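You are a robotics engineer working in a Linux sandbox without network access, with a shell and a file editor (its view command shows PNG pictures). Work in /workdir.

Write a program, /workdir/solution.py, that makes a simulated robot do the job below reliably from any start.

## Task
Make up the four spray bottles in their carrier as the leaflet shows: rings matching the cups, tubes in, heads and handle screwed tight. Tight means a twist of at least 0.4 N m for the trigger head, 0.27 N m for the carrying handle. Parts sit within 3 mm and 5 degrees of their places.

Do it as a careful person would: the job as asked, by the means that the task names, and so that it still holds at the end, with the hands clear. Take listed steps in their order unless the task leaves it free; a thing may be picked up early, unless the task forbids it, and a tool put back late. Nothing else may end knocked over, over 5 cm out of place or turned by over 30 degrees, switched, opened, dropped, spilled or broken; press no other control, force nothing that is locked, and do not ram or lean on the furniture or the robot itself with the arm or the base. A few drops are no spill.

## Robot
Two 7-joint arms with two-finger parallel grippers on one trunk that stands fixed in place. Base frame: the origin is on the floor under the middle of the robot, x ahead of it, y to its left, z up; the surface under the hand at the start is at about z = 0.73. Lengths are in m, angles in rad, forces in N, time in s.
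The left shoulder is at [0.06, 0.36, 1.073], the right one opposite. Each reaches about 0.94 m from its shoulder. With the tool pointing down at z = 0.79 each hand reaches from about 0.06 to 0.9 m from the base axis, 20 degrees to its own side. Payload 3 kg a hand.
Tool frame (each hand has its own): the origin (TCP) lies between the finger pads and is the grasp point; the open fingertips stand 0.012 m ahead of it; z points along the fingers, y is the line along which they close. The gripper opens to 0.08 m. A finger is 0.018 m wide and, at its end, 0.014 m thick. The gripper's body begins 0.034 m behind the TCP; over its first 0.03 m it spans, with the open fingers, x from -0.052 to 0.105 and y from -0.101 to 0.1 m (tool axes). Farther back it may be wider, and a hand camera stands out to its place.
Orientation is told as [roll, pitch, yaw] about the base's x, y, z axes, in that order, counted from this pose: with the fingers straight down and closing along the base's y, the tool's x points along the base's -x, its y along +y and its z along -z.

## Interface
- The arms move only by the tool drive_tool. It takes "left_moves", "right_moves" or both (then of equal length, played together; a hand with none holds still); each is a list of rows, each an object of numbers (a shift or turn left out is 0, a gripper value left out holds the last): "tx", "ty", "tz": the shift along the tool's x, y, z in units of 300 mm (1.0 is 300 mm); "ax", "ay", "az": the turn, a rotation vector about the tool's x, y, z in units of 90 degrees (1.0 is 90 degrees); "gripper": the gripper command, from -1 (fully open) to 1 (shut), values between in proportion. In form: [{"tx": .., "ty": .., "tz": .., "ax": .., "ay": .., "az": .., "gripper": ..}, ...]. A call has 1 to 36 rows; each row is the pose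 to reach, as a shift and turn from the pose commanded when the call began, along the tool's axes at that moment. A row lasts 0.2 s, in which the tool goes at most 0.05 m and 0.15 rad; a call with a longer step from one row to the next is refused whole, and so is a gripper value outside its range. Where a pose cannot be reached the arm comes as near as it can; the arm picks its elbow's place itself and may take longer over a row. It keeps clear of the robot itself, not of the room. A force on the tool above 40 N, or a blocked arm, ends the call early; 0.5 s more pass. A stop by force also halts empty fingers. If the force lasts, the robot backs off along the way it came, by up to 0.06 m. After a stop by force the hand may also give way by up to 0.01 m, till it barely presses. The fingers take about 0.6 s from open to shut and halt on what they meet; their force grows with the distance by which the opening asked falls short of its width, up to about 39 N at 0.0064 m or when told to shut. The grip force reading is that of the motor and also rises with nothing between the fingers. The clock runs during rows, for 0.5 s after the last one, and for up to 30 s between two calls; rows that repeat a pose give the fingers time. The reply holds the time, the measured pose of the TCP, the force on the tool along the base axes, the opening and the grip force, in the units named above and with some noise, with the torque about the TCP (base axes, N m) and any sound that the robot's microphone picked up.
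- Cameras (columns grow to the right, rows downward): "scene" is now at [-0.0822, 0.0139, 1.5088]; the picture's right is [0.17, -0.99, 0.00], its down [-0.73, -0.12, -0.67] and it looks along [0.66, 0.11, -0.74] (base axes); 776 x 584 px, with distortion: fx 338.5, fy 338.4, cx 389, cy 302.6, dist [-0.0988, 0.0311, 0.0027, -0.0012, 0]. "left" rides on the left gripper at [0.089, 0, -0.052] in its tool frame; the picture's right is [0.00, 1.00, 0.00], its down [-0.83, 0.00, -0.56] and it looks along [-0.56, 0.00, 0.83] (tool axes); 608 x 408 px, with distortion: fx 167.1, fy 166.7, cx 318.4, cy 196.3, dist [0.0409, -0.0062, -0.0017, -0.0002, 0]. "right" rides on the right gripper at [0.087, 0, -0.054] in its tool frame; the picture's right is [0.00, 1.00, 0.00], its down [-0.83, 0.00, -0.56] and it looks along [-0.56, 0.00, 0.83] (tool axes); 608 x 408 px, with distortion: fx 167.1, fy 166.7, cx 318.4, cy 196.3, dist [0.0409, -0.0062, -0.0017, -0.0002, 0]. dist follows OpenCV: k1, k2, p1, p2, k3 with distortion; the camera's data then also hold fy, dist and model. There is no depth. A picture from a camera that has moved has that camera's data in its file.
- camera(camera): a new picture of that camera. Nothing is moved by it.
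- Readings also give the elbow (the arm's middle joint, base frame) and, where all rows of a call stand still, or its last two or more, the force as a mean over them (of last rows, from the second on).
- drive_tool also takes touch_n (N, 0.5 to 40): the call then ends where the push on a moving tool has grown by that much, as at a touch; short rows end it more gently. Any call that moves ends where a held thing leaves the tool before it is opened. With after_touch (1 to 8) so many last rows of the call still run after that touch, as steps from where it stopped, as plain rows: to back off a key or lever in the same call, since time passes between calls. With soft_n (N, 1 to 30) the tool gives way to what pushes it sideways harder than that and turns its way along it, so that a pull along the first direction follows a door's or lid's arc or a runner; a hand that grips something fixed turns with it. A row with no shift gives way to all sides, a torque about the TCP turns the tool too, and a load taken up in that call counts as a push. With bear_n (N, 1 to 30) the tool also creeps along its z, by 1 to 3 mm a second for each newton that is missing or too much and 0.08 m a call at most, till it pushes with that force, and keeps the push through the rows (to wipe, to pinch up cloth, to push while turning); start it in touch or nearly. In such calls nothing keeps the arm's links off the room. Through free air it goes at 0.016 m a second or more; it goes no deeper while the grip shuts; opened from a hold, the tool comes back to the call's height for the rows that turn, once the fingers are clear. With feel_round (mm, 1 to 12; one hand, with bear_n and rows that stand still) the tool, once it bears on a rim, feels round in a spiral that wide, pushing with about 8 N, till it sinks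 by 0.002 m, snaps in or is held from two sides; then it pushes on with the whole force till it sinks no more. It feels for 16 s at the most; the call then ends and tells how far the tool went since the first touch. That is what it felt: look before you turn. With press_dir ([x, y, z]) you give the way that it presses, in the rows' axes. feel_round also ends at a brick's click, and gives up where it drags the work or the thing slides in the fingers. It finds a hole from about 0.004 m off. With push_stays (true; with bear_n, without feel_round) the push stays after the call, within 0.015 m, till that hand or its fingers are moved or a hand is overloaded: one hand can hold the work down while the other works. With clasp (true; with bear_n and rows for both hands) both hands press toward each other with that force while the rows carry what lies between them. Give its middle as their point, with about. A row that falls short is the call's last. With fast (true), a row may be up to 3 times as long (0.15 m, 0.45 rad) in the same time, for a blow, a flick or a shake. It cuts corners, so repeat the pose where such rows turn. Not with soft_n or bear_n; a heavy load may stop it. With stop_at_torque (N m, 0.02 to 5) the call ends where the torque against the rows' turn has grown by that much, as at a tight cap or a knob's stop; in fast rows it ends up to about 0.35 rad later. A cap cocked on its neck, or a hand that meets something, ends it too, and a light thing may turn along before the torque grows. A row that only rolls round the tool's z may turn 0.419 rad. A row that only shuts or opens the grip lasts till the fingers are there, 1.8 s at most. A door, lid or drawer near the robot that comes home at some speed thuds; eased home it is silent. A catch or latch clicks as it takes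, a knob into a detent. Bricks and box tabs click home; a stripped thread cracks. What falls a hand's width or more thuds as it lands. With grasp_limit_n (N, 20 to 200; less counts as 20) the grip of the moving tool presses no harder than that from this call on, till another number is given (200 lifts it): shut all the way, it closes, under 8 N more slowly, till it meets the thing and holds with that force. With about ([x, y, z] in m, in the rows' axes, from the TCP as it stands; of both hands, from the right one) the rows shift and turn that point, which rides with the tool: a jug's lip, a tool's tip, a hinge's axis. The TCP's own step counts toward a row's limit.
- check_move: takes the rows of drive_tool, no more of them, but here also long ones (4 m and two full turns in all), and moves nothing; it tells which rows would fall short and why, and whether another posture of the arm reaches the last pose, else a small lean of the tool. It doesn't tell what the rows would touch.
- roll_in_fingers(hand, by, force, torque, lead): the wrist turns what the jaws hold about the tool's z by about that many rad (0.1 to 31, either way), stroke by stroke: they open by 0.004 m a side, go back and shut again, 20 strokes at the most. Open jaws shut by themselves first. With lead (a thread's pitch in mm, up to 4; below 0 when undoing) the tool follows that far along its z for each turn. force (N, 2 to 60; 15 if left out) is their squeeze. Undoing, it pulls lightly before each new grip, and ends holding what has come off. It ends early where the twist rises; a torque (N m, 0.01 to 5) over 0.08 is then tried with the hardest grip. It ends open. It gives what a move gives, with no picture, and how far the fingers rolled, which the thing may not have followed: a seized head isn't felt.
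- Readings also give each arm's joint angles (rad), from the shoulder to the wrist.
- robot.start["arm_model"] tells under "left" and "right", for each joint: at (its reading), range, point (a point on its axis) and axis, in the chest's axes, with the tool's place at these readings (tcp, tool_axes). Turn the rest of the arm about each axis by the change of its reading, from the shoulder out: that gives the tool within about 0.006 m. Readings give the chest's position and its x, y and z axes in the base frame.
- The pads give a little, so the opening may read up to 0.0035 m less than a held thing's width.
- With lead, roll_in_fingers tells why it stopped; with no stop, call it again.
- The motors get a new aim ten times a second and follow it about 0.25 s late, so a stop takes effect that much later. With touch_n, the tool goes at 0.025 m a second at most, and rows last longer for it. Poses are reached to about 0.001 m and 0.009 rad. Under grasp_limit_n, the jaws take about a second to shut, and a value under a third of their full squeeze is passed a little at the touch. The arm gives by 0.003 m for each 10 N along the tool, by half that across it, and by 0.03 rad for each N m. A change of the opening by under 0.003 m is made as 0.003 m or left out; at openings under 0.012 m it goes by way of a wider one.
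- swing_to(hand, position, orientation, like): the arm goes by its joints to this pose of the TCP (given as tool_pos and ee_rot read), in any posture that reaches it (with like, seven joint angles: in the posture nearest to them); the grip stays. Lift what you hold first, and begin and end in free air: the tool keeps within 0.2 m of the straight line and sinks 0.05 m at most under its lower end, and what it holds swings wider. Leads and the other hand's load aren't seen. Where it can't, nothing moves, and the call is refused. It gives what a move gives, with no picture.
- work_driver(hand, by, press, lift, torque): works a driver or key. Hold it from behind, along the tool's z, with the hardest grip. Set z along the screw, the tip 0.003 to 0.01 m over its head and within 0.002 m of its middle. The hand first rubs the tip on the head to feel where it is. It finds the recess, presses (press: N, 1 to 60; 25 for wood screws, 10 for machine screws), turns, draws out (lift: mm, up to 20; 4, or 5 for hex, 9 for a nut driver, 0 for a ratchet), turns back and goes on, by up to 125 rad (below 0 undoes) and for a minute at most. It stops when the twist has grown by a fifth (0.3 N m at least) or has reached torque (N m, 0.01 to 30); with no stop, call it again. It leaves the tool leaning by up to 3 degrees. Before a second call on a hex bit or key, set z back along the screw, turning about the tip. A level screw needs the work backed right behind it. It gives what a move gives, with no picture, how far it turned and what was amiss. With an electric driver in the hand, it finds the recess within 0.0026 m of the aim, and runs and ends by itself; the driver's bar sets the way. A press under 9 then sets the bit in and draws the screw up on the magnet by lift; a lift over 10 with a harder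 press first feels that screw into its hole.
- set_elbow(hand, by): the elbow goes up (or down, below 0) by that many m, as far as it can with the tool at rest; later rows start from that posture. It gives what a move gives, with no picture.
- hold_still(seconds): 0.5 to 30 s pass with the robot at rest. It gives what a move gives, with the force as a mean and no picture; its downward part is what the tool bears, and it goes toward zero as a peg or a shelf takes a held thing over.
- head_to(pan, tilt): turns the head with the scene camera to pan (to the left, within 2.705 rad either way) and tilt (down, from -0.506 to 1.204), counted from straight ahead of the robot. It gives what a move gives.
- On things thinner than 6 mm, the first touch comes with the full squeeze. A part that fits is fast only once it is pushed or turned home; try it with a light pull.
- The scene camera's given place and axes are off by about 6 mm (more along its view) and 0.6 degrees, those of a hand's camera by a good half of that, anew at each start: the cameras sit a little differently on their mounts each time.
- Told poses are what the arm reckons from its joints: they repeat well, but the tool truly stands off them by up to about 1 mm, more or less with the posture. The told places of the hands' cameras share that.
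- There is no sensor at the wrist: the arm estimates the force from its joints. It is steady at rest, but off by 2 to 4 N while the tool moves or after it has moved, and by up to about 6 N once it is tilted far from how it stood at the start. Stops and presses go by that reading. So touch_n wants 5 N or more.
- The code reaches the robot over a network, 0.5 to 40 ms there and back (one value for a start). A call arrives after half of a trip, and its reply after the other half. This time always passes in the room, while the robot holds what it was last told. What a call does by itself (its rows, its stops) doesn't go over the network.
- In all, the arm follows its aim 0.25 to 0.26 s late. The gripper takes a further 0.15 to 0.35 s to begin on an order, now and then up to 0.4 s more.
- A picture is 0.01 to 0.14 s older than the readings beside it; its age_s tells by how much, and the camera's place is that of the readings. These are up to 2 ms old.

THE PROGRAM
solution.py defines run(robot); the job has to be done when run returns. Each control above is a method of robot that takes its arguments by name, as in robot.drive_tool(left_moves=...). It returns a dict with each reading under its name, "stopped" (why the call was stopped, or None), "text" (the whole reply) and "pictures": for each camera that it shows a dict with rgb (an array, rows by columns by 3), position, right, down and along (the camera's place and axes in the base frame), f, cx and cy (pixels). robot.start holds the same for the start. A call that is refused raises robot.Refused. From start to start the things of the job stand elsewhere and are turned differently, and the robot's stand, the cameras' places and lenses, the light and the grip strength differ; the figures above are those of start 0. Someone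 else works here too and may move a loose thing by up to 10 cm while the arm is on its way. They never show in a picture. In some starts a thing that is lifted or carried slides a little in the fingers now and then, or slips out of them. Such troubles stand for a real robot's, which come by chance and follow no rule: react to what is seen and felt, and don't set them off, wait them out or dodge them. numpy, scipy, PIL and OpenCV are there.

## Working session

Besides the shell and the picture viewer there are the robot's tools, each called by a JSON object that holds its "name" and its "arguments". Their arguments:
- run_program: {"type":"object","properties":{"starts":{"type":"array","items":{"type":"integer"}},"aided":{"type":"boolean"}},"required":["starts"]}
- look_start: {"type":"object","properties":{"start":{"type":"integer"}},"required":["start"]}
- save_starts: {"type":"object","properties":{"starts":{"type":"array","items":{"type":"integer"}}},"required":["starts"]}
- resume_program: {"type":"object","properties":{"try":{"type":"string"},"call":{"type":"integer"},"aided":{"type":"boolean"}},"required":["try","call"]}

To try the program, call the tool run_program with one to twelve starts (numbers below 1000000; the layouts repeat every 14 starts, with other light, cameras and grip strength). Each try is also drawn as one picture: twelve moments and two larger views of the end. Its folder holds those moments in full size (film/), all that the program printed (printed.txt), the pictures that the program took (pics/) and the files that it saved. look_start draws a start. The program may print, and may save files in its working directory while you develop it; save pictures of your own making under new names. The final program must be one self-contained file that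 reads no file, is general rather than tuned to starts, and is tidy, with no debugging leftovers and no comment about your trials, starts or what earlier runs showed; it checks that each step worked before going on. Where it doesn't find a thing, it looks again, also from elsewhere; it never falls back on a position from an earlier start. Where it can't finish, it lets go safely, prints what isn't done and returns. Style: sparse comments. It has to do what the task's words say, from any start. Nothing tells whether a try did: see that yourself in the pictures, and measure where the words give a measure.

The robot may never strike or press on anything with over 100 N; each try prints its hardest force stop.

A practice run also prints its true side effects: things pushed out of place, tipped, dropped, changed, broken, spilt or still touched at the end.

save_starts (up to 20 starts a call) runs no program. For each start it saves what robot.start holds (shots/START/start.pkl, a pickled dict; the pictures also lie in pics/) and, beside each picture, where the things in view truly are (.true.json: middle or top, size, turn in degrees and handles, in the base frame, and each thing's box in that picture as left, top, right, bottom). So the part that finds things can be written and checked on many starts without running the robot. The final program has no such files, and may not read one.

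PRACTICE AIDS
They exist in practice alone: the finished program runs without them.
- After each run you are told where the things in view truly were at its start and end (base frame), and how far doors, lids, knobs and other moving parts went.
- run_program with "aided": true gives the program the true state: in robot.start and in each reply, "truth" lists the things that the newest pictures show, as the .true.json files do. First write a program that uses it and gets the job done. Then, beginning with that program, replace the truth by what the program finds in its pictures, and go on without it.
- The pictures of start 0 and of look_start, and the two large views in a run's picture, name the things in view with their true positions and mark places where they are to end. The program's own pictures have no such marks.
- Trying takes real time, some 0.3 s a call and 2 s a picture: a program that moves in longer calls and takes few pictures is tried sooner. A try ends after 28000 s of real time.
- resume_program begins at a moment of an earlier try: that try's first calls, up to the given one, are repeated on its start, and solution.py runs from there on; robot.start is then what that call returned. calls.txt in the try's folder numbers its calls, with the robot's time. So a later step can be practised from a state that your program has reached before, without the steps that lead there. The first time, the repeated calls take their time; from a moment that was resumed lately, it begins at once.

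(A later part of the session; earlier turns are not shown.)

```bash
cd /workdir/dev; wc -l p*_*.py; cat mk.sh; cat rec.py; free -m; ps aux --sort=-rss | head -8
```

```text
   182 p1_geom.py
   218 p2_view.py
   157 p3_models.py
   203 p4_arm.py
   395 p5_world.py
   436 p6_plan.py
   371 p7_rig.py
   264 p8_job.py
  2226 total
#!/bin/bash
cd /workdir/dev; cat p[0-9]*_*.py rec.py "$@" > ../solution.py


import pickle, time, os, traceback
np.set_printoptions(precision=4, suppress=True, linewidth=250)
CALLS = [0]; T0 = time.time(); LINK = []; TAG = ['']; KEEP = True
KINDS = {k.name: k for k, _ in SET}
def log(*a):
    f = lambda x: round(float(x), 4) if isinstance(x, (float, np.floating)) else {k: f(v) for k, v in x.items()} if isinstance(x, dict) else x[:130] if isinstance(x, str) else x
    print(f'[{CALLS[0]} p{NPIC[0]} t{LINK[0].reading["t"]:.0f}]', *map(f, a), flush=True, file=LOG)
NPIC = [0]; LOG = open('log.txt', 'a'); _print = print
def print(*a, **k):
    if 'file' in k: return _print(*a, **k)
    log('!!', *[str(x) for x in a]); _print(*[str(x)[:130] for x in a])
class Counting:
    def __init__(s, r): s.r = r; s.start = r.start; s.Refused = r.Refused
    def __getattr__(s, n):
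        def call(**k):
            CALLS[0] += 1
            return getattr(s.r, n)(**k)
        return call
def _rec(self, camera):
    r = self.robot.camera(camera=camera); pic = dict(r['pictures'][camera]); rd = self.reading
    pic.update(cam=camera, truth=r.get('truth'), tag=TAG[0], t=rd['t'], reading={k: v for k, v in rd.items() if k not in ('pictures', 'arm_model', 'text', 'truth')})
    if camera != 'scene':
        pic['pose'] = (np.array(rd[camera + '_tool_pos']), Rotation.from_euler('xyz', rd[camera + '_ee_rot']).as_matrix() @ DOWN); pic['gap'] = rd[camera + '_finger_gap']
    pic['state'] = state(JOB[0])
    if KEEP: pickle.dump(pic, open('shots.pkl', 'ab'))
    NPIC[0] += 1
    return pic
Link.picture = _rec
JOB = []
def state(job):
    w = job.world
    if not w: return None
    P = lambda p: (p.p.copy(), p.R.copy())
    return dict(call=CALLS[0], station=P(w.station), colours=w.colours, leaflet=[P(p) for p, _ in w.leaflet], parts=[(p.kind.name, P(p.pose), p.state) for p in w.parts],
                done=[set(p.done) for p in w.parts], scene=(job.mount, job.cast),
                hands=[(h.mount, h.cast, h.load and h.load.kind.name, h.hold and P(h.hold)) for h in job.hands])
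def restore(job, s, shots):
    w = job.world = World(Pose(*s['station']), s['colours'])
    w.leaflet = [(Pose(*p), m) for p, m in zip(s['leaflet'], (LEAFLET, LEAFLET_FOOT))]
    w.parts = [Part(KINDS[k], Pose(*p), st) for k, p, st in s['parts']]
    for p, d in zip(w.parts, s['done']): p.done = d
    job.mount, job.cast = s['scene']
    for h, v in zip(job.hands, s['hands']): h.mount, h.cast = v[:2]
    if len(shots) > 14:
        mk = lambda p: View(p, job.mount, cast=job.cast) if p['cam'] == 'scene' else View(p, s['hands'][p['cam'] == 'right'][0], cast=s['hands'][p['cam'] == 'right'][1])
        job.first = [mk(p) for p in shots[7:14]], [Part(KINDS[k], Pose(*p), st) for k, p, st in shots[14]['state']['parts']]
        for p in shots[:15]: pickle.dump(p, open('shots.pkl', 'ab'))
        NPIC[0] = 15
_init = Job.__init__
def _jinit(self, robot):
    _init(self, robot); JOB[:] = [self]; LINK[:] = [self.link]
Job.__init__ = _jinit
_take = Job.take; STEP = [0]
class Enough(BaseException): pass
def _p(self, step, kind, i):
    TAG[0] = f'{step.__name__} {kind.name} {i}'
    log('=== step', STEP[0], TAG[0], 'cpu %.0f wall %.0f' % (time.process_time(), time.time() - T0))
    pickle.dump((STEP[0], state(self), self.link.robot.start['arm_model']), open('states.pkl', 'ab')); STEP[0] += 1
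    if STEP[0] > LAST: raise Enough
    return _take(self, step, kind, i)
Job.take = _p
_run = run; RESUME = None; LAST = 999
def run(robot):
    import warnings; warnings.simplefilter('ignore')
    if RESUME:
        import glob
        d = glob.glob(f'/workdir/runs/{RESUME[0]}*')[0]; f = open(d + '/states.pkl', 'rb'); g = open(d + '/shots.pkl', 'rb')
        while True:
            n, s, model = pickle.load(f)
            if n == RESUME[1]: break
        shots = [pickle.load(g) for _ in range(15)]
        robot.start.setdefault('arm_model', model)
        STEP[0] = n; CALLS[0] = s['call']
        Job.find_bearings = lambda self: restore(self, s, shots)
        _survey = Job.survey
        def first(self): Job.survey = _survey
        Job.survey = first
    try: _run(Counting(robot))
    except Enough: pass
    log('end', 'cpu %.0f wall %.0f' % (time.process_time(), time.time() - T0))

               total        used        free      shared  buff/cache   available
Mem:            3984         365        3636          13         210        3619
Swap:              0           0           0
USER       PID %CPU %MEM    VSZ   RSS TTY      STAT START   TIME COMMAND
root         1  0.3  0.3  67176 14172 ?        S<Ll Dec26   2:25 /process_api --firecracker-init --addr 0.0.0.0:2024 --max-ws-buffer-size 32768 --block-local-connections --log-vsock-port 5002 --control-vsock-port 5001 --listen-vsock-port 2024 --tcp-readiness-only --auth-required
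agent    15829  0.0  0.1   7112  4208 ?        R    04:23   0:00 ps aux --sort=-rss
agent      444  0.0  0.0   6020  3500 ?        Ss   Dec26   0:00 bash /dev/fd/3
agent    15821  0.0  0.0   6020  3236 ?        S    04:23   0:00 bash /dev/fd/3
agent    15830  0.0  0.0   7696  3228 ?        S    04:23   0:00 head -8
agent    15822  0.0  0.0   5760  2876 ?        S    04:23   0:00 bash /dev/fd/3
```

```bash
cd /workdir/dev; cat p1_geom.py p2_view.py
```

```text
from copy import copy
from functools import cached_property, lru_cache
from itertools import permutations, product, takewhile

import cv2
import numpy as np
from scipy.spatial import ConvexHull, cKDTree
from scipy.spatial.transform import Rotation

DEG = np.pi / 180
X, Y, Z = np.eye(3)
DOWN = np.diag([-1.0, 1.0, -1.0])


def vec(*a):
    return np.array(a, float)


def norm(v):
    return float(np.linalg.norm(v))


def unit(v):
    v = np.asarray(v, float)
    return v / (np.linalg.norm(v, axis=-1, keepdims=True) + 1e-12)


def flat(v):
    return vec(v[0], v[1], 0)


def level(p, z):
    return vec(p[0], p[1], z)


def wrap(a):
    return (a + np.pi) % (2 * np.pi) - np.pi


def rot(v):
    return cv2.Rodrigues(np.asarray(v, float))[0]


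def rotvec(R):
    return Rotation.from_matrix(R).as_rotvec()


def angle(a, b):
    return float(np.arccos(np.clip(unit(a) @ unit(b), -1, 1)))


def heading(a):
    return vec(np.cos(a), np.sin(a), 0)


def bearing(v):
    return float(np.arctan2(v[1], v[0]))


def align(a, b):
    """The shortest turn that takes direction a to direction b."""
    return rot(unit(np.cross(a, b)) * angle(a, b))


def axes(z, y):
    """Axes with the given z, and y as near to the given one as may be."""
    z = unit(z)
    x = unit(np.cross(y, z))
    return np.c_[x, np.cross(z, x), z]


class Pose:
    def __init__(self, p=(0, 0, 0), R=np.eye(3)):
        self.p, self.R = np.array(p, float), np.array(R, float)

    def __mul__(self, other):
        return Pose(self.p + self.R @ other.p, self.R @ other.R)

    def __call__(self, points):
        return np.asarray(points) @ self.R.T + self.p

    def inv(self):
        return Pose(-self.R.T @ self.p, self.R.T)

    def shifted(self, d):
        return Pose(self.p + d, self.R)

    def turned(self, w, about=None):
        about = self.p if about is None else about
        return Pose(about + rot(w) @ (self.p - about), rot(w) @ self.R)

    def toward(self, other, share):
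        return Pose(self.p + share * (other.p - self.p), rot(share * rotvec(other.R @ self.R.T)) @ self.R)

    @property
    def z(self):
        return self.R[:, 2]


def circle(r, z, n=32):
    a = np.arange(n) * 2 * np.pi / n
    return np.c_[r * np.cos(a), r * np.sin(a), np.full(n, z)]


def box(x, y, z):
    return np.array([[a, b, c] for a in x for b in y for c in z], float)


class Solid:
    """A convex piece of a part; bore is (radius, low z, high z) of a hole along z."""

    def __init__(self, verts, colour=None, bore=None):
        self.verts, self.colour, self.bore = np.asarray(verts, float), colour, bore
        hull = ConvexHull(self.verts)
        self.faces = hull.equations
        self.planes = self.faces[np.unique(self.faces.round(5), axis=0, return_index=True)[1]]
        self.edges = np.array([(i, j, *np.delete(tri, k)) for i, tri in enumerate(hull.simplices)
                               for k, j in enumerate(hull.neighbors[i]) if i < j])
        self.middle, self.low, self.high = self.verts.mean(0), self.verts.min(0), self.verts.max(0)
        self.radius = np.linalg.norm(self.verts - self.middle, axis=1).max()
        self.triangles = self.verts[hull.simplices]

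    def spread(self, step):
        """Points spread over the surface."""
        found = [self.verts]
        for a, b, c in self.triangles:
            n = int(1.5 * max(norm(b - a), norm(c - a), norm(c - b)) / step) + 1
            i, j = (k[:, None] / n for k in np.triu_indices(n + 1))
            found.append(a + i * (b - a) + (1 - j) * (c - a))
        found = np.vstack(found)
        return found[np.unique(np.round(found / step), axis=0, return_index=True)[1]]

    @cached_property
    def skin(self):
        return self.spread(np.clip(self.radius / 12, 0.003, 0.008))

    def through_bore(self, eye, points):
        r, lo, hi = self.bore
        d = points - eye
        return np.all([np.hypot(*(eye + d * ((z - eye[2]) / (d[:, 2:] + 1e-12)))[:, :2].T) < r for z in (lo, hi)], 0)

    def entry(self, eye, points):
        """Where the rays from eye enter the solid (1 is at the point), inf where they miss."""
        a = self.planes[:, :3] @ eye + self.planes[:, 3]
        b = (points - eye) @ self.planes[:, :3].T
        t = -a / np.where(abs(b) < 1e-12, 1e-12, b)
        first, last = np.where(b < 0, t, 0).max(1), np.where(b >= 0, t, np.inf).min(1)
        hit = first < last
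        if self.bore:
            hit &= ~self.through_bore(eye, points)
        return np.where(hit, first, np.inf)

    def outline(self, eye, step):
        """Points of the outline seen from eye, with their tangents and outward directions."""
        front = self.faces[:, :3] @ eye + self.faces[:, 3] > 0
        e = self.edges[front[self.edges[:, 0]] != front[self.edges[:, 1]]]
        a, d = self.verts[e[:, 2]], self.verts[e[:, 3]] - self.verts[e[:, 2]]
        ends = np.r_[0, np.cumsum(np.linalg.norm(np.cross(d, unit(a - eye)), axis=1))]
        s = np.arange(step / 2, ends[-1], step)
        i = np.searchsorted(ends, s) - 1
        P, T = a[i] + d[i] * ((s - ends[i]) / np.diff(ends)[i])[:, None], unit(d[i])
        N = unit(np.cross(T, P - eye))
        N *= np.sign(np.sum(N * (P - self.middle), 1))[:, None]
        if self.bore:
            r, lo, hi = self.bore
            n = max(8, int(2 * np.pi * r / step))
            Q, inward = np.r_[circle(r, lo, n), circle(r, hi, n)], -np.tile(circle(1, 0, n), (2, 1))
            seen = self.through_bore(eye, Q + 3e-4 * inward)
            P, T, N = np.r_[P, Q[seen]], np.r_[T, np.cross(inward[seen], Z)], np.r_[N, inward[seen]]
        return P, T, N

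    def distance(self, points):
        """A lower bound of the distance from outside; negative within."""
        return (points @ self.planes[:, :3].T + self.planes[:, 3]).max(1)


def lathe(profile, colour=None, bore=None, n=32):
    return Solid(np.vstack([circle(r, z, n) for r, z in profile]), colour, bore)


def tube(r, lo, hi, colour=None, inner=None, n=32):
    return lathe([(r, lo), (r, hi)], colour, inner and (inner, lo, hi), n)


def ramp(v, lo, hi):
    return np.clip((v - lo) / (hi - lo), 0, 1)


def sample(image, uv):
    pts = uv.reshape(-1, 2).astype(np.float32)
    n = len(pts)
    pts = np.r_[pts, np.zeros((-n % 512 + 512, 2), np.float32)].reshape(-1, 512, 2)
    out = cv2.remap(image, pts, None, cv2.INTER_CUBIC, borderMode=cv2.BORDER_REPLICATE)
    return out.reshape((-1,) + image.shape[2:])[:n].reshape(uv.shape[:-1] + image.shape[2:])


def gradients(image):
    gx, gy = (cv2.Sobel(image, -1, *d, scale=1 / 8) for d in ((1, 0), (0, 1)))
    return [cv2.GaussianBlur((a * b).sum(2), (0, 0), 0.7) for a, b in ((gx, gx), (gy, gy), (gx, gy))]


class View:
    """A picture with its camera. mount is the camera's shift and turn from where it is told to be."""

    def __init__(self, pic, mount=np.zeros(6), blockers=(), cast=np.ones(3)):
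        self.rgb = pic['rgb'].astype(np.float32) / np.float32(cast)
        self.told = Pose(pic['position'], Rotation.from_matrix(np.c_[pic['right'], pic['down'], pic['along']]).as_matrix())
        self.f, self.centre = vec(pic['f'], pic.get('fy', pic['f'])), vec(pic['cx'], pic['cy'])
        self.dist = np.array(pic.get('dist', np.zeros(5)), float)
        self.mount, self.blockers, self.maps = mount, blockers, {}
        self.tint, self.telling = np.float32(0.47), {}
        self.size = vec(self.rgb.shape[1], self.rgb.shape[0])

    def balance(self, cast):
        self.rgb, self.maps = self.rgb / np.float32(cast), {}

    @property
    def pose(self):
        return self.told * Pose(self.mount[:3], rot(self.mount[3:]))

    def project(self, points):
        q = self.pose.inv()(points)
        x, y = np.moveaxis(q[..., :2] / np.maximum(q[..., 2:], 1e-3), -1, 0)
        r2 = np.minimum(x * x + y * y, 6)
        k1, k2, p1, p2, k3 = self.dist
        g = 1 + r2 * (k1 + r2 * (k2 + r2 * k3))
        return np.stack([x * g + 2 * p1 * x * y + p2 * (r2 + 2 * x * x),
                         y * g + p1 * (r2 + 2 * y * y) + 2 * p2 * x * y], -1) * self.f + self.centre

    def rays(self, uv):
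        K = np.array([[self.f[0], 0, self.centre[0]], [0, self.f[1], self.centre[1]], [0, 0, 1]])
        q = cv2.undistortPointsIter(np.reshape(uv, (-1, 1, 2)).astype(float), K, self.dist, None, None, (3, 20, 1e-6))[:, 0]
        return (np.c_[q, np.ones(len(q))] @ self.pose.R.T).reshape(np.shape(uv)[:-1] + (3,))

    def shows(self, points, margin=3):
        """Which points lie in the picture with nothing of the hand in front."""
        uv = self.project(points)
        ok = np.all((uv > margin) & (uv < self.size - 1 - margin), 1) & ((points - self.pose.p) @ self.pose.z > 0.01)
        return ok & ~hidden(self.pose.p, points, self.blockers)

    def share(self, colour):
        """For each pixel, from 0 to 1, how well it fits the colour."""
        if 'a' not in self.maps:
            r, g, b = np.moveaxis(np.log(cv2.GaussianBlur(self.rgb, (0, 0), 0.6) + 4), -1, 0)
            self.maps.update(a=r - g, b=b - g, light=g)
        if colour not in self.maps:
            a, b, light = self.maps['a'], self.maps['b'], self.maps['light']
            grey = lambda: ramp(a - 0.5 * b, 0.17, 0.07) * ramp(a, -0.3, -0.15) * ramp(abs(b), 0.35, 0.2)
            rule = {'red': lambda: ramp(a + 0.5 * b, 0.25, 0.55),
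                    'yellow': lambda: ramp(-b - 1.2 * a, 0.3, 0.65) * ramp(a, -0.15, 0.0) * ramp(a, 0.55, 0.42),
                    'green': lambda: ramp(-a, 0.15, 0.45) * ramp(-b, 0.05, 0.25),
                    'blue': lambda: ramp(b, 0.15, 0.4),
                    'white': lambda: grey() * ramp(light, 4.3, 4.9),
                    'dark': lambda: grey() * ramp(light, 4.7, 4.4),
                    'black': lambda: ramp(light, 4.1, 3.6) * ramp(np.hypot(a, b), 0.45, 0.3),
                    'clear': lambda: ramp(self.warmth(a - b), 0.88, 0.62) * ramp(b, 0.3, 0.15)}
            self.maps[colour] = rule[colour]().astype(np.float32)
        return self.maps[colour]

    def warmth(self, tint):
        """Red over blue, as a share of what the bare board or desk has thereabouts."""
        ratio = cv2.GaussianBlur(tint, (0, 0), 0.8) / self.tint
        small = cv2.resize(np.minimum(ratio, 1.05) * self.telling['clear'], None, fx=0.25, fy=0.25, interpolation=cv2.INTER_AREA)
        bare = cv2.morphologyEx(cv2.medianBlur(small, 3), cv2.MORPH_CLOSE, cv2.getStructuringElement(cv2.MORPH_ELLIPSE, (15, 15)))
        return ratio / cv2.resize(bare, ratio.shape[::-1]).clip(0.75, 1.05)

    def directions(self):
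        """The ray of every pixel."""
        size = tuple(self.size.astype(int))
        u, v = ((np.arange(n // 4) + 0.5) * n / (n // 4) - 0.5 for n in size)
        return cv2.resize(self.rays(np.stack(np.meshgrid(u, v), -1)).astype(np.float32), size)

    def compare(self, before, moved):
        """Notes as the colour 'new' what differs from an earlier view from about the same place, but for the moved things.

        Also notes the new edges: for a normal n, the weights of nx * nx, ny * ny and nx * ny, and which pixels count."""
        d, eye = self.directions(), self.pose.p
        uv = before.project(eye + d * ((eye[2] - BOARD_Z - .04) / np.maximum(-d[..., 2:], .3))).astype(np.float32)
        new, old = (np.log(cv2.GaussianBlur(rgb, (0, 0), 0.7) + 12) for rgb in (self.rgb, cv2.remap(before.rgb, uv, None, cv2.INTER_CUBIC).clip(0)))
        (xx, yy, xy), busy, free = gradients(new), sum(gradients(old)[:2]), self.telling['free']
        self.edges = np.float32(np.dstack([*([xx - yy, yy - xx, 4 * xy] / (xx + yy + 2 * busy + .0005)), free]) * free[..., None])
        self.maps['new'] = np.float32(ramp(np.linalg.norm(new - old - np.median(new - old), axis=2) / (1 + 3 * np.sqrt(busy)), 0.08, 0.2))
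        mask = np.zeros(self.rgb.shape[:2], np.uint8)
        for pose, solids in moved:
            for solid in solids:
                self.paint(mask, pose, solid, 2)
        self.telling['new'] = free & (mask == 0)

    def paint(self, mask, pose, solid, grow=0):
        points = pose(solid.verts)
        if solid.radius > 0.05:
            a, b = points[solid.edges[:, 2]], points[solid.edges[:, 3]]
            points = np.vstack([a + t * (b - a) for t in np.linspace(0, 1, 9)])
        points = points[(points - self.pose.p) @ self.pose.z > 0.02]
        if len(points) > 2:
            hull = cv2.convexHull(self.project(points).round().astype(np.int32))
            cv2.fillConvexPoly(mask, hull, 1)
            cv2.polylines(mask, [hull], True, 1, 1 + 2 * grow)


def hidden(eye, points, things):
    out = np.zeros(len(points), bool)
    for pose, solids in things:
        back = pose.inv()
        e, q = back(eye), back(points)
        rays = unit(q - e)
        for s in solids:
            near = np.linalg.norm(np.cross(rays, s.middle - e), axis=1) < s.radius
            if near.any():
                out[near] |= s.entry(e, q[near]) < 0.99
    return out


def contour(view, pose, solids, others=(), spacing=2.0):
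    """The visible outline of a part: points in its frame, their pixels, outward normals there, and colours."""
    eye = pose.inv()(view.pose.p)
    found = []
    for s in solids:
        if s.colour is None:
            continue
        pixel = norm(s.middle - eye) / view.f[0]
        P, T, N = s.outline(eye, spacing * pixel)
        beside = P + N * pixel
        ok = np.ones(len(P), bool)
        for o in solids:
            if o is not s:
                ok &= o.entry(eye, beside) > (1e9 if o.colour == s.colour else 1.0)
        found.append((P[ok], T[ok], N[ok], np.full(ok.sum(), s.colour)))
    P, T, N, colours = (np.concatenate(a) for a in zip(*found))
    ok = view.shows(pose(P)) & ~hidden(view.pose.p, pose(P), others)
    if 'clear' in colours:
        ok &= (colours != 'clear') | (sample(np.float32(view.telling['clear']), view.project(pose(P))) > 0.5)
    P, T, N, colours = P[ok], T[ok], N[ok], colours[ok]
    uv = view.project(pose(P))
    t = unit(view.project(pose(P + 1e-4 * T)) - uv)
    n = np.c_[t[:, 1], -t[:, 0]]
    n *= np.sign(np.sum(n * (view.project(pose(P + 1e-4 * N)) - uv), 1))[:, None]
    return P, uv, n, colours


def find_edges(view, uv, n, colours, reach):
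    """For each outline point the offset along its normal to where its colour ends, and whether it does."""
    if not len(uv):
        return np.zeros(0), np.zeros(0, bool)
    s = np.arange(-reach - 2.5, reach + 2.51, 0.5)
    line = uv[:, None] + s[:, None] * n[:, None]
    side = 0.7 * np.c_[-n[:, 1], n[:, 0]][:, None]
    rgb = (sample(view.rgb, line + side) + sample(view.rgb, line - side)) / 2
    slope = np.zeros(line.shape[:2])
    slope[:, 1:-1] = np.linalg.norm(rgb[:, 2:] - rgb[:, :-2], axis=2)
    score = np.zeros(line.shape[:2])
    for colour in set(colours):
        rows = colours == colour
        if colour.startswith('any'):
            score[rows, 5:-5] = ramp(slope[rows, 5:-5], 0, 15) + slope[rows, 5:-5] / 200
        else:
            m = sample(view.share(colour), line[rows])
            score[rows, 4:-4] = (m[:, :-8] + m[:, 2:-6] + m[:, 3:-5] - m[:, 5:-3] - m[:, 6:-2] - m[:, 8:]) / 3
    rows = np.arange(len(uv))
    i = np.argmax(score * (1 - 0.4 * (s / (reach + 1)) ** 2), 1)
    ok = score[rows, i] > 0.3
    near = np.clip(i[:, None] + np.arange(-2, 3), 2, len(s) - 3)
    i = near[rows, np.argmax(slope[rows[:, None], near], 1)]
    a, b, c = slope[rows, i - 1], slope[rows, i], slope[rows, i + 1]
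    offset = s[i] + 0.5 * np.clip((a - c) / (2 * np.minimum(a - 2 * b + c, -1e-3)), -1, 1)
    return offset, ok & (abs(offset) <= reach + 0.5)


def fit(x, sigma, sights, reaches=(8, 5, 3, 2, 1.5), mean=None):
    """Fits parameters, with a prior, so that outlines meet edges; blur may swell all outlines alike.

    sights(x) lists (view, pose, solids, others). Returns the parameters, the share of the outline
    that lies on an edge, and the parameters' spread."""
    mean = np.r_[x if mean is None else mean, 0.0]
    x, sigma = np.r_[x, 0.0], np.r_[sigma, 0.3]
    agreement, spread = 0.0, sigma
    for reach in reaches:
        marks, total = [], 0
        for view, pose, solids, others in sights(x[:-1]):
            P, uv, n, colours = contour(view, pose, solids, others)
            offset, ok = find_edges(view, uv, n, colours, reach)
            marks.append((P[ok], n[ok], (uv + offset[:, None] * n)[ok]))
            total += len(P)

        def misses(y):
            return y[-1] + np.concatenate([np.sum((s[0].project(s[1](P)) - edge) * n, 1) for s, (P, n, edge) in zip(sights(y[:-1]), marks)])

        r = misses(x)
        if len(r) < 6:
            return x[:-1], 0.0, sigma[:-1]
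        J = np.stack([(misses(x + 1e-3 * sigma * e) - r) / 1e-3 for e in np.eye(len(x))], 1)
        step = np.zeros(len(x))
        for scale in np.geomspace(reach, max(0.4, reach / 4), 5):
            w = 1 / (1 + ((r + J @ step) / scale) ** 2) / (8 * max(0.4, reach / 4) ** 2)
            H = J.T @ (J * w[:, None]) + np.eye(len(x))
            step = -np.linalg.solve(H, J.T @ (w * r) + (x - mean) / sigma)
        x = x + step * sigma
        agreement = np.sum(abs(misses(x)) < 0.9) / total
        spread = sigma * np.sqrt(np.diag(np.linalg.inv(H)))
    return x[:-1], float(agreement), spread[:-1]
```

```bash
cd /workdir/dev; cat p3_models.py p4_arm.py
```

```text
def prism(outline, half, colour=None):
    """An outline in x and z, given in mm, drawn out along y."""
    return Solid([[x / 1000, y, z / 1000] for x, z in outline for y in (-half, half)], colour)


def rod(profile, z, colour=None):
    """A turned piece along x."""
    return Solid(np.vstack([circle(r, x, 16) for r, x in profile])[:, ::-1] + [0, 0, z], colour)


def block(x, y, z, colour=None):
    return Solid(box(x, y, z), colour)


def placed(solid, pose):
    return Solid(pose(solid.verts), solid.colour)


@lru_cache(None)
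def ball(r):
    return [lathe([(r * np.cos(a), r * np.sin(a)) for a in np.linspace(-1.3, 1.3, 5)], n=10)]


# The gripper, in its tool frame.
PALM = [Solid(np.vstack([box((-.018, .018), (-.101, .101), [-.034]), box((-.032, .032), (-.035, .035), [-.1]),
                         box((-.023, .023), (-.103, .103), (-.09, -.126))])),
        block((-.052, -.02), (-.016, .016), (-.08, -.045)),
        prism([(74, -65), (100, -49), (114, -69), (89, -84)], .015),
        prism([(25, -90), (85, -68), (85, -78), (25, -101)], .005)]
WRIST = [tube(.046, -.295, -.1, n=16), block((-.03, .03), (-.09, 0), (-.16, -.11))]
LENS = Pose([.088, 0, -.053], axes([-.56, 0, .83], [-.83, 0, -.56]))
WIDEST = .08


@lru_cache(None)
def fingers(gap, grow=0.0):
    out = []
    for side in (1, -1):
        def slab(half, y0, y1, z):
            return box((-half - grow, half + grow), side * (gap / 2 + vec(y0 - grow, y1 + grow)), z)
        out += [Solid(slab(.009, 0, .014, (-.007, .012 + grow))),
                Solid(np.r_[slab(.009, .007, .016, [-.005]), slab(.0105, .007, .027, [-.034])])]
    return out


def pads(gap):
    return [block((-.0085, .0085), side * (gap / 2 + vec(0, .0085)), (-.0067, .0088), 'black') for side in (1, -1)]


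class Kind:
    """A sort of part, with its origin at its foot and z along its axis; the turns in which it can rest, and what shows when it is fitted."""

    def __init__(self, name, solids, turns, top=slice(None)):
        self.name, self.solids, self.top, self.skin = name, solids, top, np.vstack([s.skin for s in solids])
        self.middle = (self.skin.min(0) + self.skin.max(0)) / 2
        self.rests = [Pose(-level(R @ self.middle, (self.skin @ R[2]).min()), R) for R in turns]
        self.round = all(norm(s.middle[:2]) < 1e-6 and np.allclose(s.high[0], s.high[1]) for s in solids)

    def distance(self, a, b):
        return max(norm(a(self.middle) - b(self.middle)), .05 * (angle(a.z, b.z) if self.round else norm(rotvec(a.R @ b.R.T))))


def all_round(R, count, span=2 * np.pi):
    return [rot(Z * span * i / count) @ R for i in range(count)]


UPRIGHT = np.eye(3)
COLOURS = ('blue', 'green', 'red', 'yellow')
RINGS = {colour: Kind(colour + ' ring', [tube(.021, 0, .013, colour, .0132)], [UPRIGHT]) for colour in COLOURS}
BOTTLE = Kind('bottle', [lathe([(.0245, 0), (.0268, .004), (.0268, .095), (.012, .119)], 'clear'),
                         tube(.0177, .1203, .1223, 'white', .0115), tube(.0115, .1223, .151, 'clear')],
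              [UPRIGHT] + all_round(rot(Y * 90 * DEG), 30), slice(1, 2))
TUBE = Kind('dip tube', [tube(.0025, 0, .128, 'white', n=12), lathe([(.0025, .126), (.008, .138)], 'white', n=16),
                         tube(.0115, .138, .141, 'white'), tube(.0056, .141, .154, 'white', n=16)],
            [UPRIGHT] + all_round(rot(Y * 86 * DEG), 72), slice(2, 4))
HEAD = Kind('trigger head',
            [tube(.0163, 0, .0147, 'green'), tube(.0131, .0147, .033, 'white'),
             prism([(-12, 30.7), (14, 30), (36.2, 39.5), (35.1, 59.7), (10, 59.5), (-14.8, 53), (-23.3, 46)], .0087, 'white'),
             rod([(.007, .034), (.007, .051)], .0519, 'green'),
             prism([(24.4, 38.1), (33.7, 41.6), (51.5, 3.5), (54.2, 5.2)], .005, 'green')],
            all_round(rot(X * 99 * DEG), 24) + all_round(rot(-X * 99 * DEG), 24) + all_round(UPRIGHT, 12))
HANDLE = Kind('handle', [tube(.0088, 0, .018, 'dark', n=16), tube(.0076, .018, .207, 'dark', n=16),
                         rod([(.008, -.04), (.011, -.037), (.011, .037), (.008, .04)], .215, 'black')],
              all_round(UPRIGHT, 12, np.pi) + all_round(rot(X * 90 * DEG), 60))

# The work place, with the origin on the board under the carrier's middle.
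BOARD_Z, BOARD_THICKNESS = .741, .011
CUP_PLACES = [vec(.0525 * x, .0525 * y, .006) for x, y in ((1, 1), (1, -1), (-1, 1), (-1, -1))]
CUP_HEIGHT = .0405
CUP = {colour: [tube(.032, 0, CUP_HEIGHT, colour, .0287)] for colour in COLOURS}
DESK = ((-.245, .55), (-.6, .6))
BOARD = ((-.22, .12), (-.43, .43))
BOARD_TOP = [block(*BOARD, (-.001, 0), 'any')]
STUD = [tube(.014, 0, .031, n=12), tube(.004, .031, .045, n=12)]
HOMES = [(HANDLE, vec(.05, .385, 0))] + [(TUBE, vec(.09, -.1975 - .055 * i, 0)) for i in range(4)]
TRAY = [block((-.101, .101), (-.101, .101), (0, .009))]
RACK = [block((.076, .104), (-.39, -.17), (0, .0605)), placed(tube(.014, 0, .035, n=12), Pose(HOMES[0][1]))]
FIXTURE = TRAY + RACK + STUD
FIXTURE += [placed(tube(.011, 0, .008, n=12), Pose([x, y, 0])) for x in (-.11, -.01) for y in (-.22, -.355)]
LEAFLET = [block((0, .002), (-.21, .21), (0, .302), 'any')]
LEAFLET_FOOT = [block((0, .15), (-.21, .21), (0, .003))]


class Grip:
    """A way to hold a part, across its axis at a height, leaning from straight down toward or away from the camera."""

    def __init__(self, height, lean, width, opening, cost=0.0, turn=0, shallow=0.0, spins=1, pose=None, stand_off=.06):
        self.pose = (pose or Pose(Z * height, rot(Z * turn * DEG))) * Pose(R=rot(Y * lean * DEG) @ DOWN) * Pose(-Z * shallow)
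        self.width, self.opening, self.cost, self.lean, self.stand_off = width, opening, cost, lean, stand_off
        self.variants = [Pose(R=R) * self.pose for R in all_round(UPRIGHT, spins)]


def tip_depth(lean):
    return .012 * np.cos(lean * DEG) + .009 * abs(np.sin(lean * DEG))


def both_ways(*leans):
    return sorted({sign * lean for lean in leans for sign in (1, -1)})


FLATS = [Grip(.048, lean, .0177, .036, turn=turn) for lean in both_ways(0, 12, 24, 34) for turn in (0, 180)]
BAR_GRIPS = [Grip(.214, lean, .021, .046, turn=turn) for lean in both_ways(0, 12, 25) for turn in (0, 180)]
BAR_GRIPS += [Grip(0, 0, .021, .046, .2, pose=Pose(Z * .215, rot(X * roll * DEG) @ rot(Z * turn * DEG))) for roll in both_ways(12, 25) for turn in (0, 180)]
STEM_GRIPS = [Grip(height, lean, .0155, .036, .2, turn, .0065) for height, leans in ((.168, (45, 57)), (.18, (72, 90)))
              for lean in both_ways(*leans) for turn in (90, -90)]
STEADYING = [Grip(height, lean, .053, .074, cost, shallow=.005, spins=72, stand_off=stand_off) for stand_off, cost in ((.05, 0), (.02, .3))
             for height, lean in ((.085, -68), (.085, 80), (.07, 80), (.075, 90))]
GRIPS = {BOTTLE: [Grip(.139, lean, .0235, .048, spins=24) for lean in both_ways(0, 15, 30, 45, 60, 75, 90)]
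         + [Grip(height, lean, .053, .078, 1.0, shallow=.006, spins=48) for lean in both_ways(63, 74, 90, 106) for height in (.022, .05, .08)],
         TUBE: [Grip(.1425 + tip_depth(lean), lean, .01, .03, spins=24) for lean in both_ways(0, 12, 24, 36)]
         + [Grip(.143 + tip_depth(lean), lean, .01, .03, .2, shallow=.003, spins=24) for lean in both_ways(52, 70, 86)],
         HEAD: [Grip(.007, lean, .0306, .038, cost + {60: 1.0, 72: .2}.get(abs(lean), 0), turn + roll, shallow)
                for lean in both_ways(60, 72, 85, 100) for turn in (90, -90)
                for shallow, roll, cost in ((.002, 0, 0), (.005, 0, .25), (.005, 10, .6), (.005, -10, .6), (.0075, 0, 1.0))] + FLATS,
         HANDLE: BAR_GRIPS + STEM_GRIPS}
for ring in RINGS.values():
    GRIPS[ring] = [Grip(.0018 + tip_depth(lean), lean, .0405, .06, spins=24) for lean in both_ways(0, 15, 30, 42)]
    GRIPS[ring] += [Grip(.008, lean, .0405, .06, 1.0, spins=24) for lean in both_ways(65, 90)]


def across_head(x, z, slope, width, opening):
    """Grips on a lying head that do for shifting it, though not for fitting it."""
    return [Grip(0, lean, width, opening, cost, shallow=shallow,
                 pose=Pose([x, 0, z], rot(X * side * roll * DEG) @ axes(side * Y, flip * rot(-Y * slope * DEG) @ X)))
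            for lean in both_ways(0, 18, 36) for side in (1, -1) for flip in (1, -1) for roll in (0, -9)
            for shallow, cost in ((.005, .5), (.009, 1.2))]


MAKESHIFT = {HEAD: across_head(.001, .0295, 90, .059, .076) + across_head(.0455, .0165, 35, .005, .015),
             BOTTLE: [Grip(height, lean, .053, .068, 1.2, shallow=.005, spins=48)
                      for lean in both_ways(55, 66, 74, 82, 98, 116) for height in (.014, .035, .06, .085)],
             TUBE: [Grip(height, lean, .004, .02, 1.0, shallow=shallow, spins=24) for lean in both_ways(55, 70, 86, 105, 122)
                    for height, shallow in ((.025, .01), (.06, .0085), (.09, .007), (.112, .006))],
             HANDLE: [Grip(height, lean, .0155, .034, 1.0, turn, .0065) for lean in both_ways(55, 72, 90) for turn in (90, -90)
                      for height in (.03, .06, .09, .12, .15)]}


def skew(a):
    return np.cross(np.eye(3), a)


class Chain:
    """One arm's kinematics, for many postures at once."""

    def __init__(self, model, chest):
        self.zero, self.range = np.array(model['at']), np.array(model['range'])
        self.points, self.axes = chest(model['point']), unit(np.array(model['axis']) @ chest.R.T)
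        self.tool = chest * Pose(model['tcp'], Rotation.from_matrix(np.transpose(model['tool_axes'])).as_matrix())
        self.shoulder = self.points[0]

    def forward(self, q):
        """The tool's place and axes, and the joints' places and axes."""
        p, R = np.zeros((len(q), 3)), np.tile(np.eye(3), (len(q), 1, 1))
        points, axes_ = [], []
        for c, a, t in zip(self.points, self.axes, (q - self.zero).T[..., None, None]):
            points.append(p + R @ c)
            axes_.append(R @ a)
            K = skew(a)
            R = R @ (np.eye(3) + np.sin(t) * K + (1 - np.cos(t)) * (K @ K))
            p = points[-1] - R @ c
        return p + R @ self.tool.p, R @ self.tool.R, np.stack(points, 1), np.stack(axes_, 1)

    def solve(self, poses, q, steps=12):
        """Postures near q with the elbow up, and whether they reach the poses."""
        p, R = np.array([t.p for t in poses]), np.array([t.R for t in poses])
        q = np.array(np.broadcast_to(q, (len(p), 7)))
        lo, hi = self.range[:, 0] + .06, self.range[:, 1] - .06
        lo[3], lo[6], hi[6] = .8, -np.inf, np.inf
        weight = vec(1, 1, .25, 1, 1, 1, 1)
        for i in range(steps + 1):
            tp, tR, points, ax = self.forward(q)
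            e = np.c_[p - tp, .3 * Rotation.from_matrix(R @ tR.transpose(0, 2, 1)).as_rotvec()]
            if i == steps:
                return q, np.linalg.norm(e, axis=1) < .001
            J = np.concatenate([np.cross(ax, tp[:, None] - points), .3 * ax], 2)
            pull = -.5 * q * (weight < 1) * (i < steps - 3)
            e, J = e - np.einsum('nj,njk->nk', pull, J), J * weight[:, None]
            dq = pull + weight * (J @ np.linalg.solve(J.transpose(0, 2, 1) @ J + 1e-4 * np.eye(6), e[..., None]))[..., 0]
            q = np.clip(q + dq / np.maximum(1, abs(dq).max(1, keepdims=True) / .5), lo, hi)

    def track(self, poses, q):
        """The postures that the robot itself takes along the poses: it always turns its joints as little as it can."""
        found = []
        for pose in poses:
            for _ in range(3):
                p, R, points, ax = (a[0] for a in self.forward(q[None]))
                step = np.linalg.pinv(np.c_[np.cross(ax, p - points), ax].T, .01) @ np.r_[pose.p - p, rotvec(pose.R @ R.T)]
                q = np.clip(q + step, *self.range.T)
            found.append(q)
        return np.array(found)

    def strain(self, q):
        """How awkward the postures are; inf beyond the joints' range."""
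        room = np.minimum(q - self.range[:, 0], self.range[:, 1] - q)
        cost = 2 * np.maximum(0, .4 - room).sum(-1) + .15 * abs(q[..., 4]) + .05 * abs(q[..., 6] + .6)
        cost = cost + 1.5 * np.maximum(0, 1.2 - q[..., 3]) + 2 * np.maximum(0, .5 - abs(q[..., 5]))
        return np.where(room.min(-1) < .05, np.inf, cost)

    def postures(self, poses):
        """The easiest posture for each pose, and its strain."""
        n = len(poses)
        q = np.tile(vec(0, .3, 0, 1.9, 0, 1.1, 0), (3, n, 1))
        q[..., 0] = [bearing(t.p - .2 * t.z - self.shoulder) * self.axes[0, 2] for t in poses]
        q[..., 4] = vec(0, 1.7, -1.7)[:, None]
        q = q.reshape(-1, 7)
        R = self.forward(q)[1].transpose(0, 2, 1) @ np.array([t.R for t in poses * 3])
        q[:, 6] = np.arctan2(R[:, 1, 0] - R[:, 0, 1], R[:, 0, 0] + R[:, 1, 1]) * np.sign(self.axes[6] @ self.tool.z)
        q, ok = self.solve(poses * 3, q, 16)
        middle = self.range[6].mean()
        q[:, 6] = middle + wrap(q[:, 6] - middle)
        cost = np.where(ok & (abs(q[:, 6] - middle) < np.ptp(self.range[6]) / 2 - .17), self.strain(q), np.inf).reshape(3, n)
        return q.reshape(3, n, 7)[cost.argmin(0), range(n)], cost.min(0)

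    def poses(self, qs):
        return [Pose(p, R) for p, R in zip(*self.forward(np.array(qs))[:2])]

    def balls(self, q):
        """Middles and radii of balls that cover the elbow and the forearm."""
        _, _, (points,), (ax,) = self.forward(q[None])
        elbow, wrist, bracket = points[3], points[5], -np.sign(self.shoulder[1]) * ax[5]
        along = wrist + vec(0, .2, .4, .6, .8, 1)[:, None] * (elbow - wrist)
        middles = np.vstack([along, along[:3] + vec(.075, .075, .05)[:, None] * bracket, (wrist + points[6]) / 2,
                             elbow + .055 * ax[3], elbow - .055 * ax[3], points[2] + ax[2] * ((elbow - points[2]) @ ax[2])])
        return middles, vec(.058, .05, .055, .06, .065, .08, .05, .05, .05, .055, .06, .06, .07)


def eased(path, pace=1.0):
    """Rows along a chain of poses, starting and ending gently."""
    cost = [max(norm(b.p - a.p) / .046, norm(rotvec(b.R @ a.R.T)) / .138) + 1e-6 for a, b in zip(path, path[1:])]
    ends = np.r_[0, np.cumsum(np.divide(cost, pace))]
    steps = np.r_[.6, np.ones(max(0, int(np.ceil(ends[-1] - 1.2)))), .45, .15] if ends[-1] > .3 else np.ones(1)
    marks = np.interp(np.cumsum(steps) / steps.sum() * ends[-1], ends, np.arange(len(path)))
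    return [path[i].toward(path[i + 1], m - i) for m in marks for i in [min(int(m), len(path) - 2)]]


def as_rows(start, poses):
    rows, last = [], np.zeros(3)
    for pose in poses:
        step = start.inv() * pose
        w = rotvec(step.R)
        last = min((w, w - 2 * np.pi * unit(w)), key=lambda v: norm(v - last))
        rows.append(dict(zip(('tx', 'ty', 'tz', 'ax', 'ay', 'az'), map(float, np.r_[step.p / .3, last / (np.pi / 2)]))))
    return rows


SIDES = ('left', 'right')


class Link:
    """The robot with its newest readings."""

    def __init__(self, robot):
        self.robot, self.reading = robot, robot.start

    def call(self, control, **arguments):
        self.reading = getattr(self.robot, control)(**arguments)
        return self.reading['stopped']

    def twists(self):
        """Each hand's torque about the upright, at rest."""
        self.call('hold_still', seconds=.5)
        return {side: self.reading[side + '_torque'][2] for side in SIDES}

    def picture(self, camera):
        return self.robot.camera(camera=camera)['pictures'][camera]


class Hand:
    def __init__(self, link, side):
        start = link.robot.start
        self.link, self.side, self.sign = link, side, 1 if side == 'left' else -1
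        self.chain = Chain(start['arm_model'][side], Pose(start['chest position'], np.transpose(start['chest axes'])))
        self.mount, self.cast, self.aim = np.zeros(6), np.ones(3), self.pose
        self.rest, self.shunned = Pose([.53, .36 * self.sign, 1.23], DOWN), []
        self.rest_joints = self.chain.postures([self.rest])[0][0]
        self.taken = self.load = self.hold = None

    def read(self, name):
        return np.array(self.link.reading[f'{self.side}_{name}'], float)

    @property
    def pose(self):
        return Pose(self.read('tool_pos'), Rotation.from_euler('xyz', self.read('ee_rot')).as_matrix() @ DOWN)

    @property
    def joints(self):
        return self.read('joint angles')

    @property
    def gap(self):
        return float(self.read('finger_gap'))

    def off(self, goal):
        return max(norm(goal.p - self.pose.p), .1 * norm(rotvec(goal.R @ self.pose.R.T)))

    def drive(self, poses, gap=None, loaded=False, **options):
        """Plays one pose a row and gives why it stopped, if it did. A loaded arm stands off its aim, which then counts."""
        self.aim = self.aim if loaded else self.pose
        for i in range(0, len(poses), 36):
            rows = as_rows(self.aim, poses[i:i + 36])
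            if gap is not None:
                rows = [dict(row, gripper=float(np.clip(1 - 2 * gap / WIDEST, -1, 1))) for row in rows]
            stopped = self.link.call('drive_tool', **{self.side + '_moves': rows}, **options)
            stopped = stopped or ('out of reach' in self.link.reading['text'] and 'out of reach')
            self.aim = self.pose if stopped else poses[i + len(rows) - 1]
            if stopped:
                return stopped

    def line(self, goal, within=.0015, pace=1.0, **options):
        """Goes straight to the pose, and corrects what is left."""
        for _ in range(3):
            stopped = self.drive(eased([self.pose, goal], pace), **options)
            if stopped or self.off(goal) < within:
                return stopped

    def grip(self, gap):
        self.drive([self.aim], gap, True)
        return self.gap

    def swing(self, q):
        """Takes another posture with the tool where it is."""
        stopped = self.link.call('swing_to', hand=self.side, like=q.tolist(),
                                 position=self.pose.p.tolist(), orientation=self.read('ee_rot').tolist())
        self.aim = self.pose
        return stopped

    def nearer(self, pose):
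        """The pose, drawn in to where the arm surely reaches."""
        out = flat(pose.p - self.chain.shoulder)
        return pose.shifted(-unit(out) * max(0, norm(out) - .72))

    def reaches(self, poses):
        rows = as_rows(self.pose, poses[::-len(poses) // 36][::-1])
        return 'short' not in self.link.robot.check_move(**{self.side + '_moves': rows})['text']

    def look(self):
        shade = [block((-.03, .024), (-.11, .11), (-.13, -.032))] + fingers(round(self.gap, 3), .001)
        return View(self.link.picture(self.side), self.mount, [(self.pose, shade)], self.cast)
```

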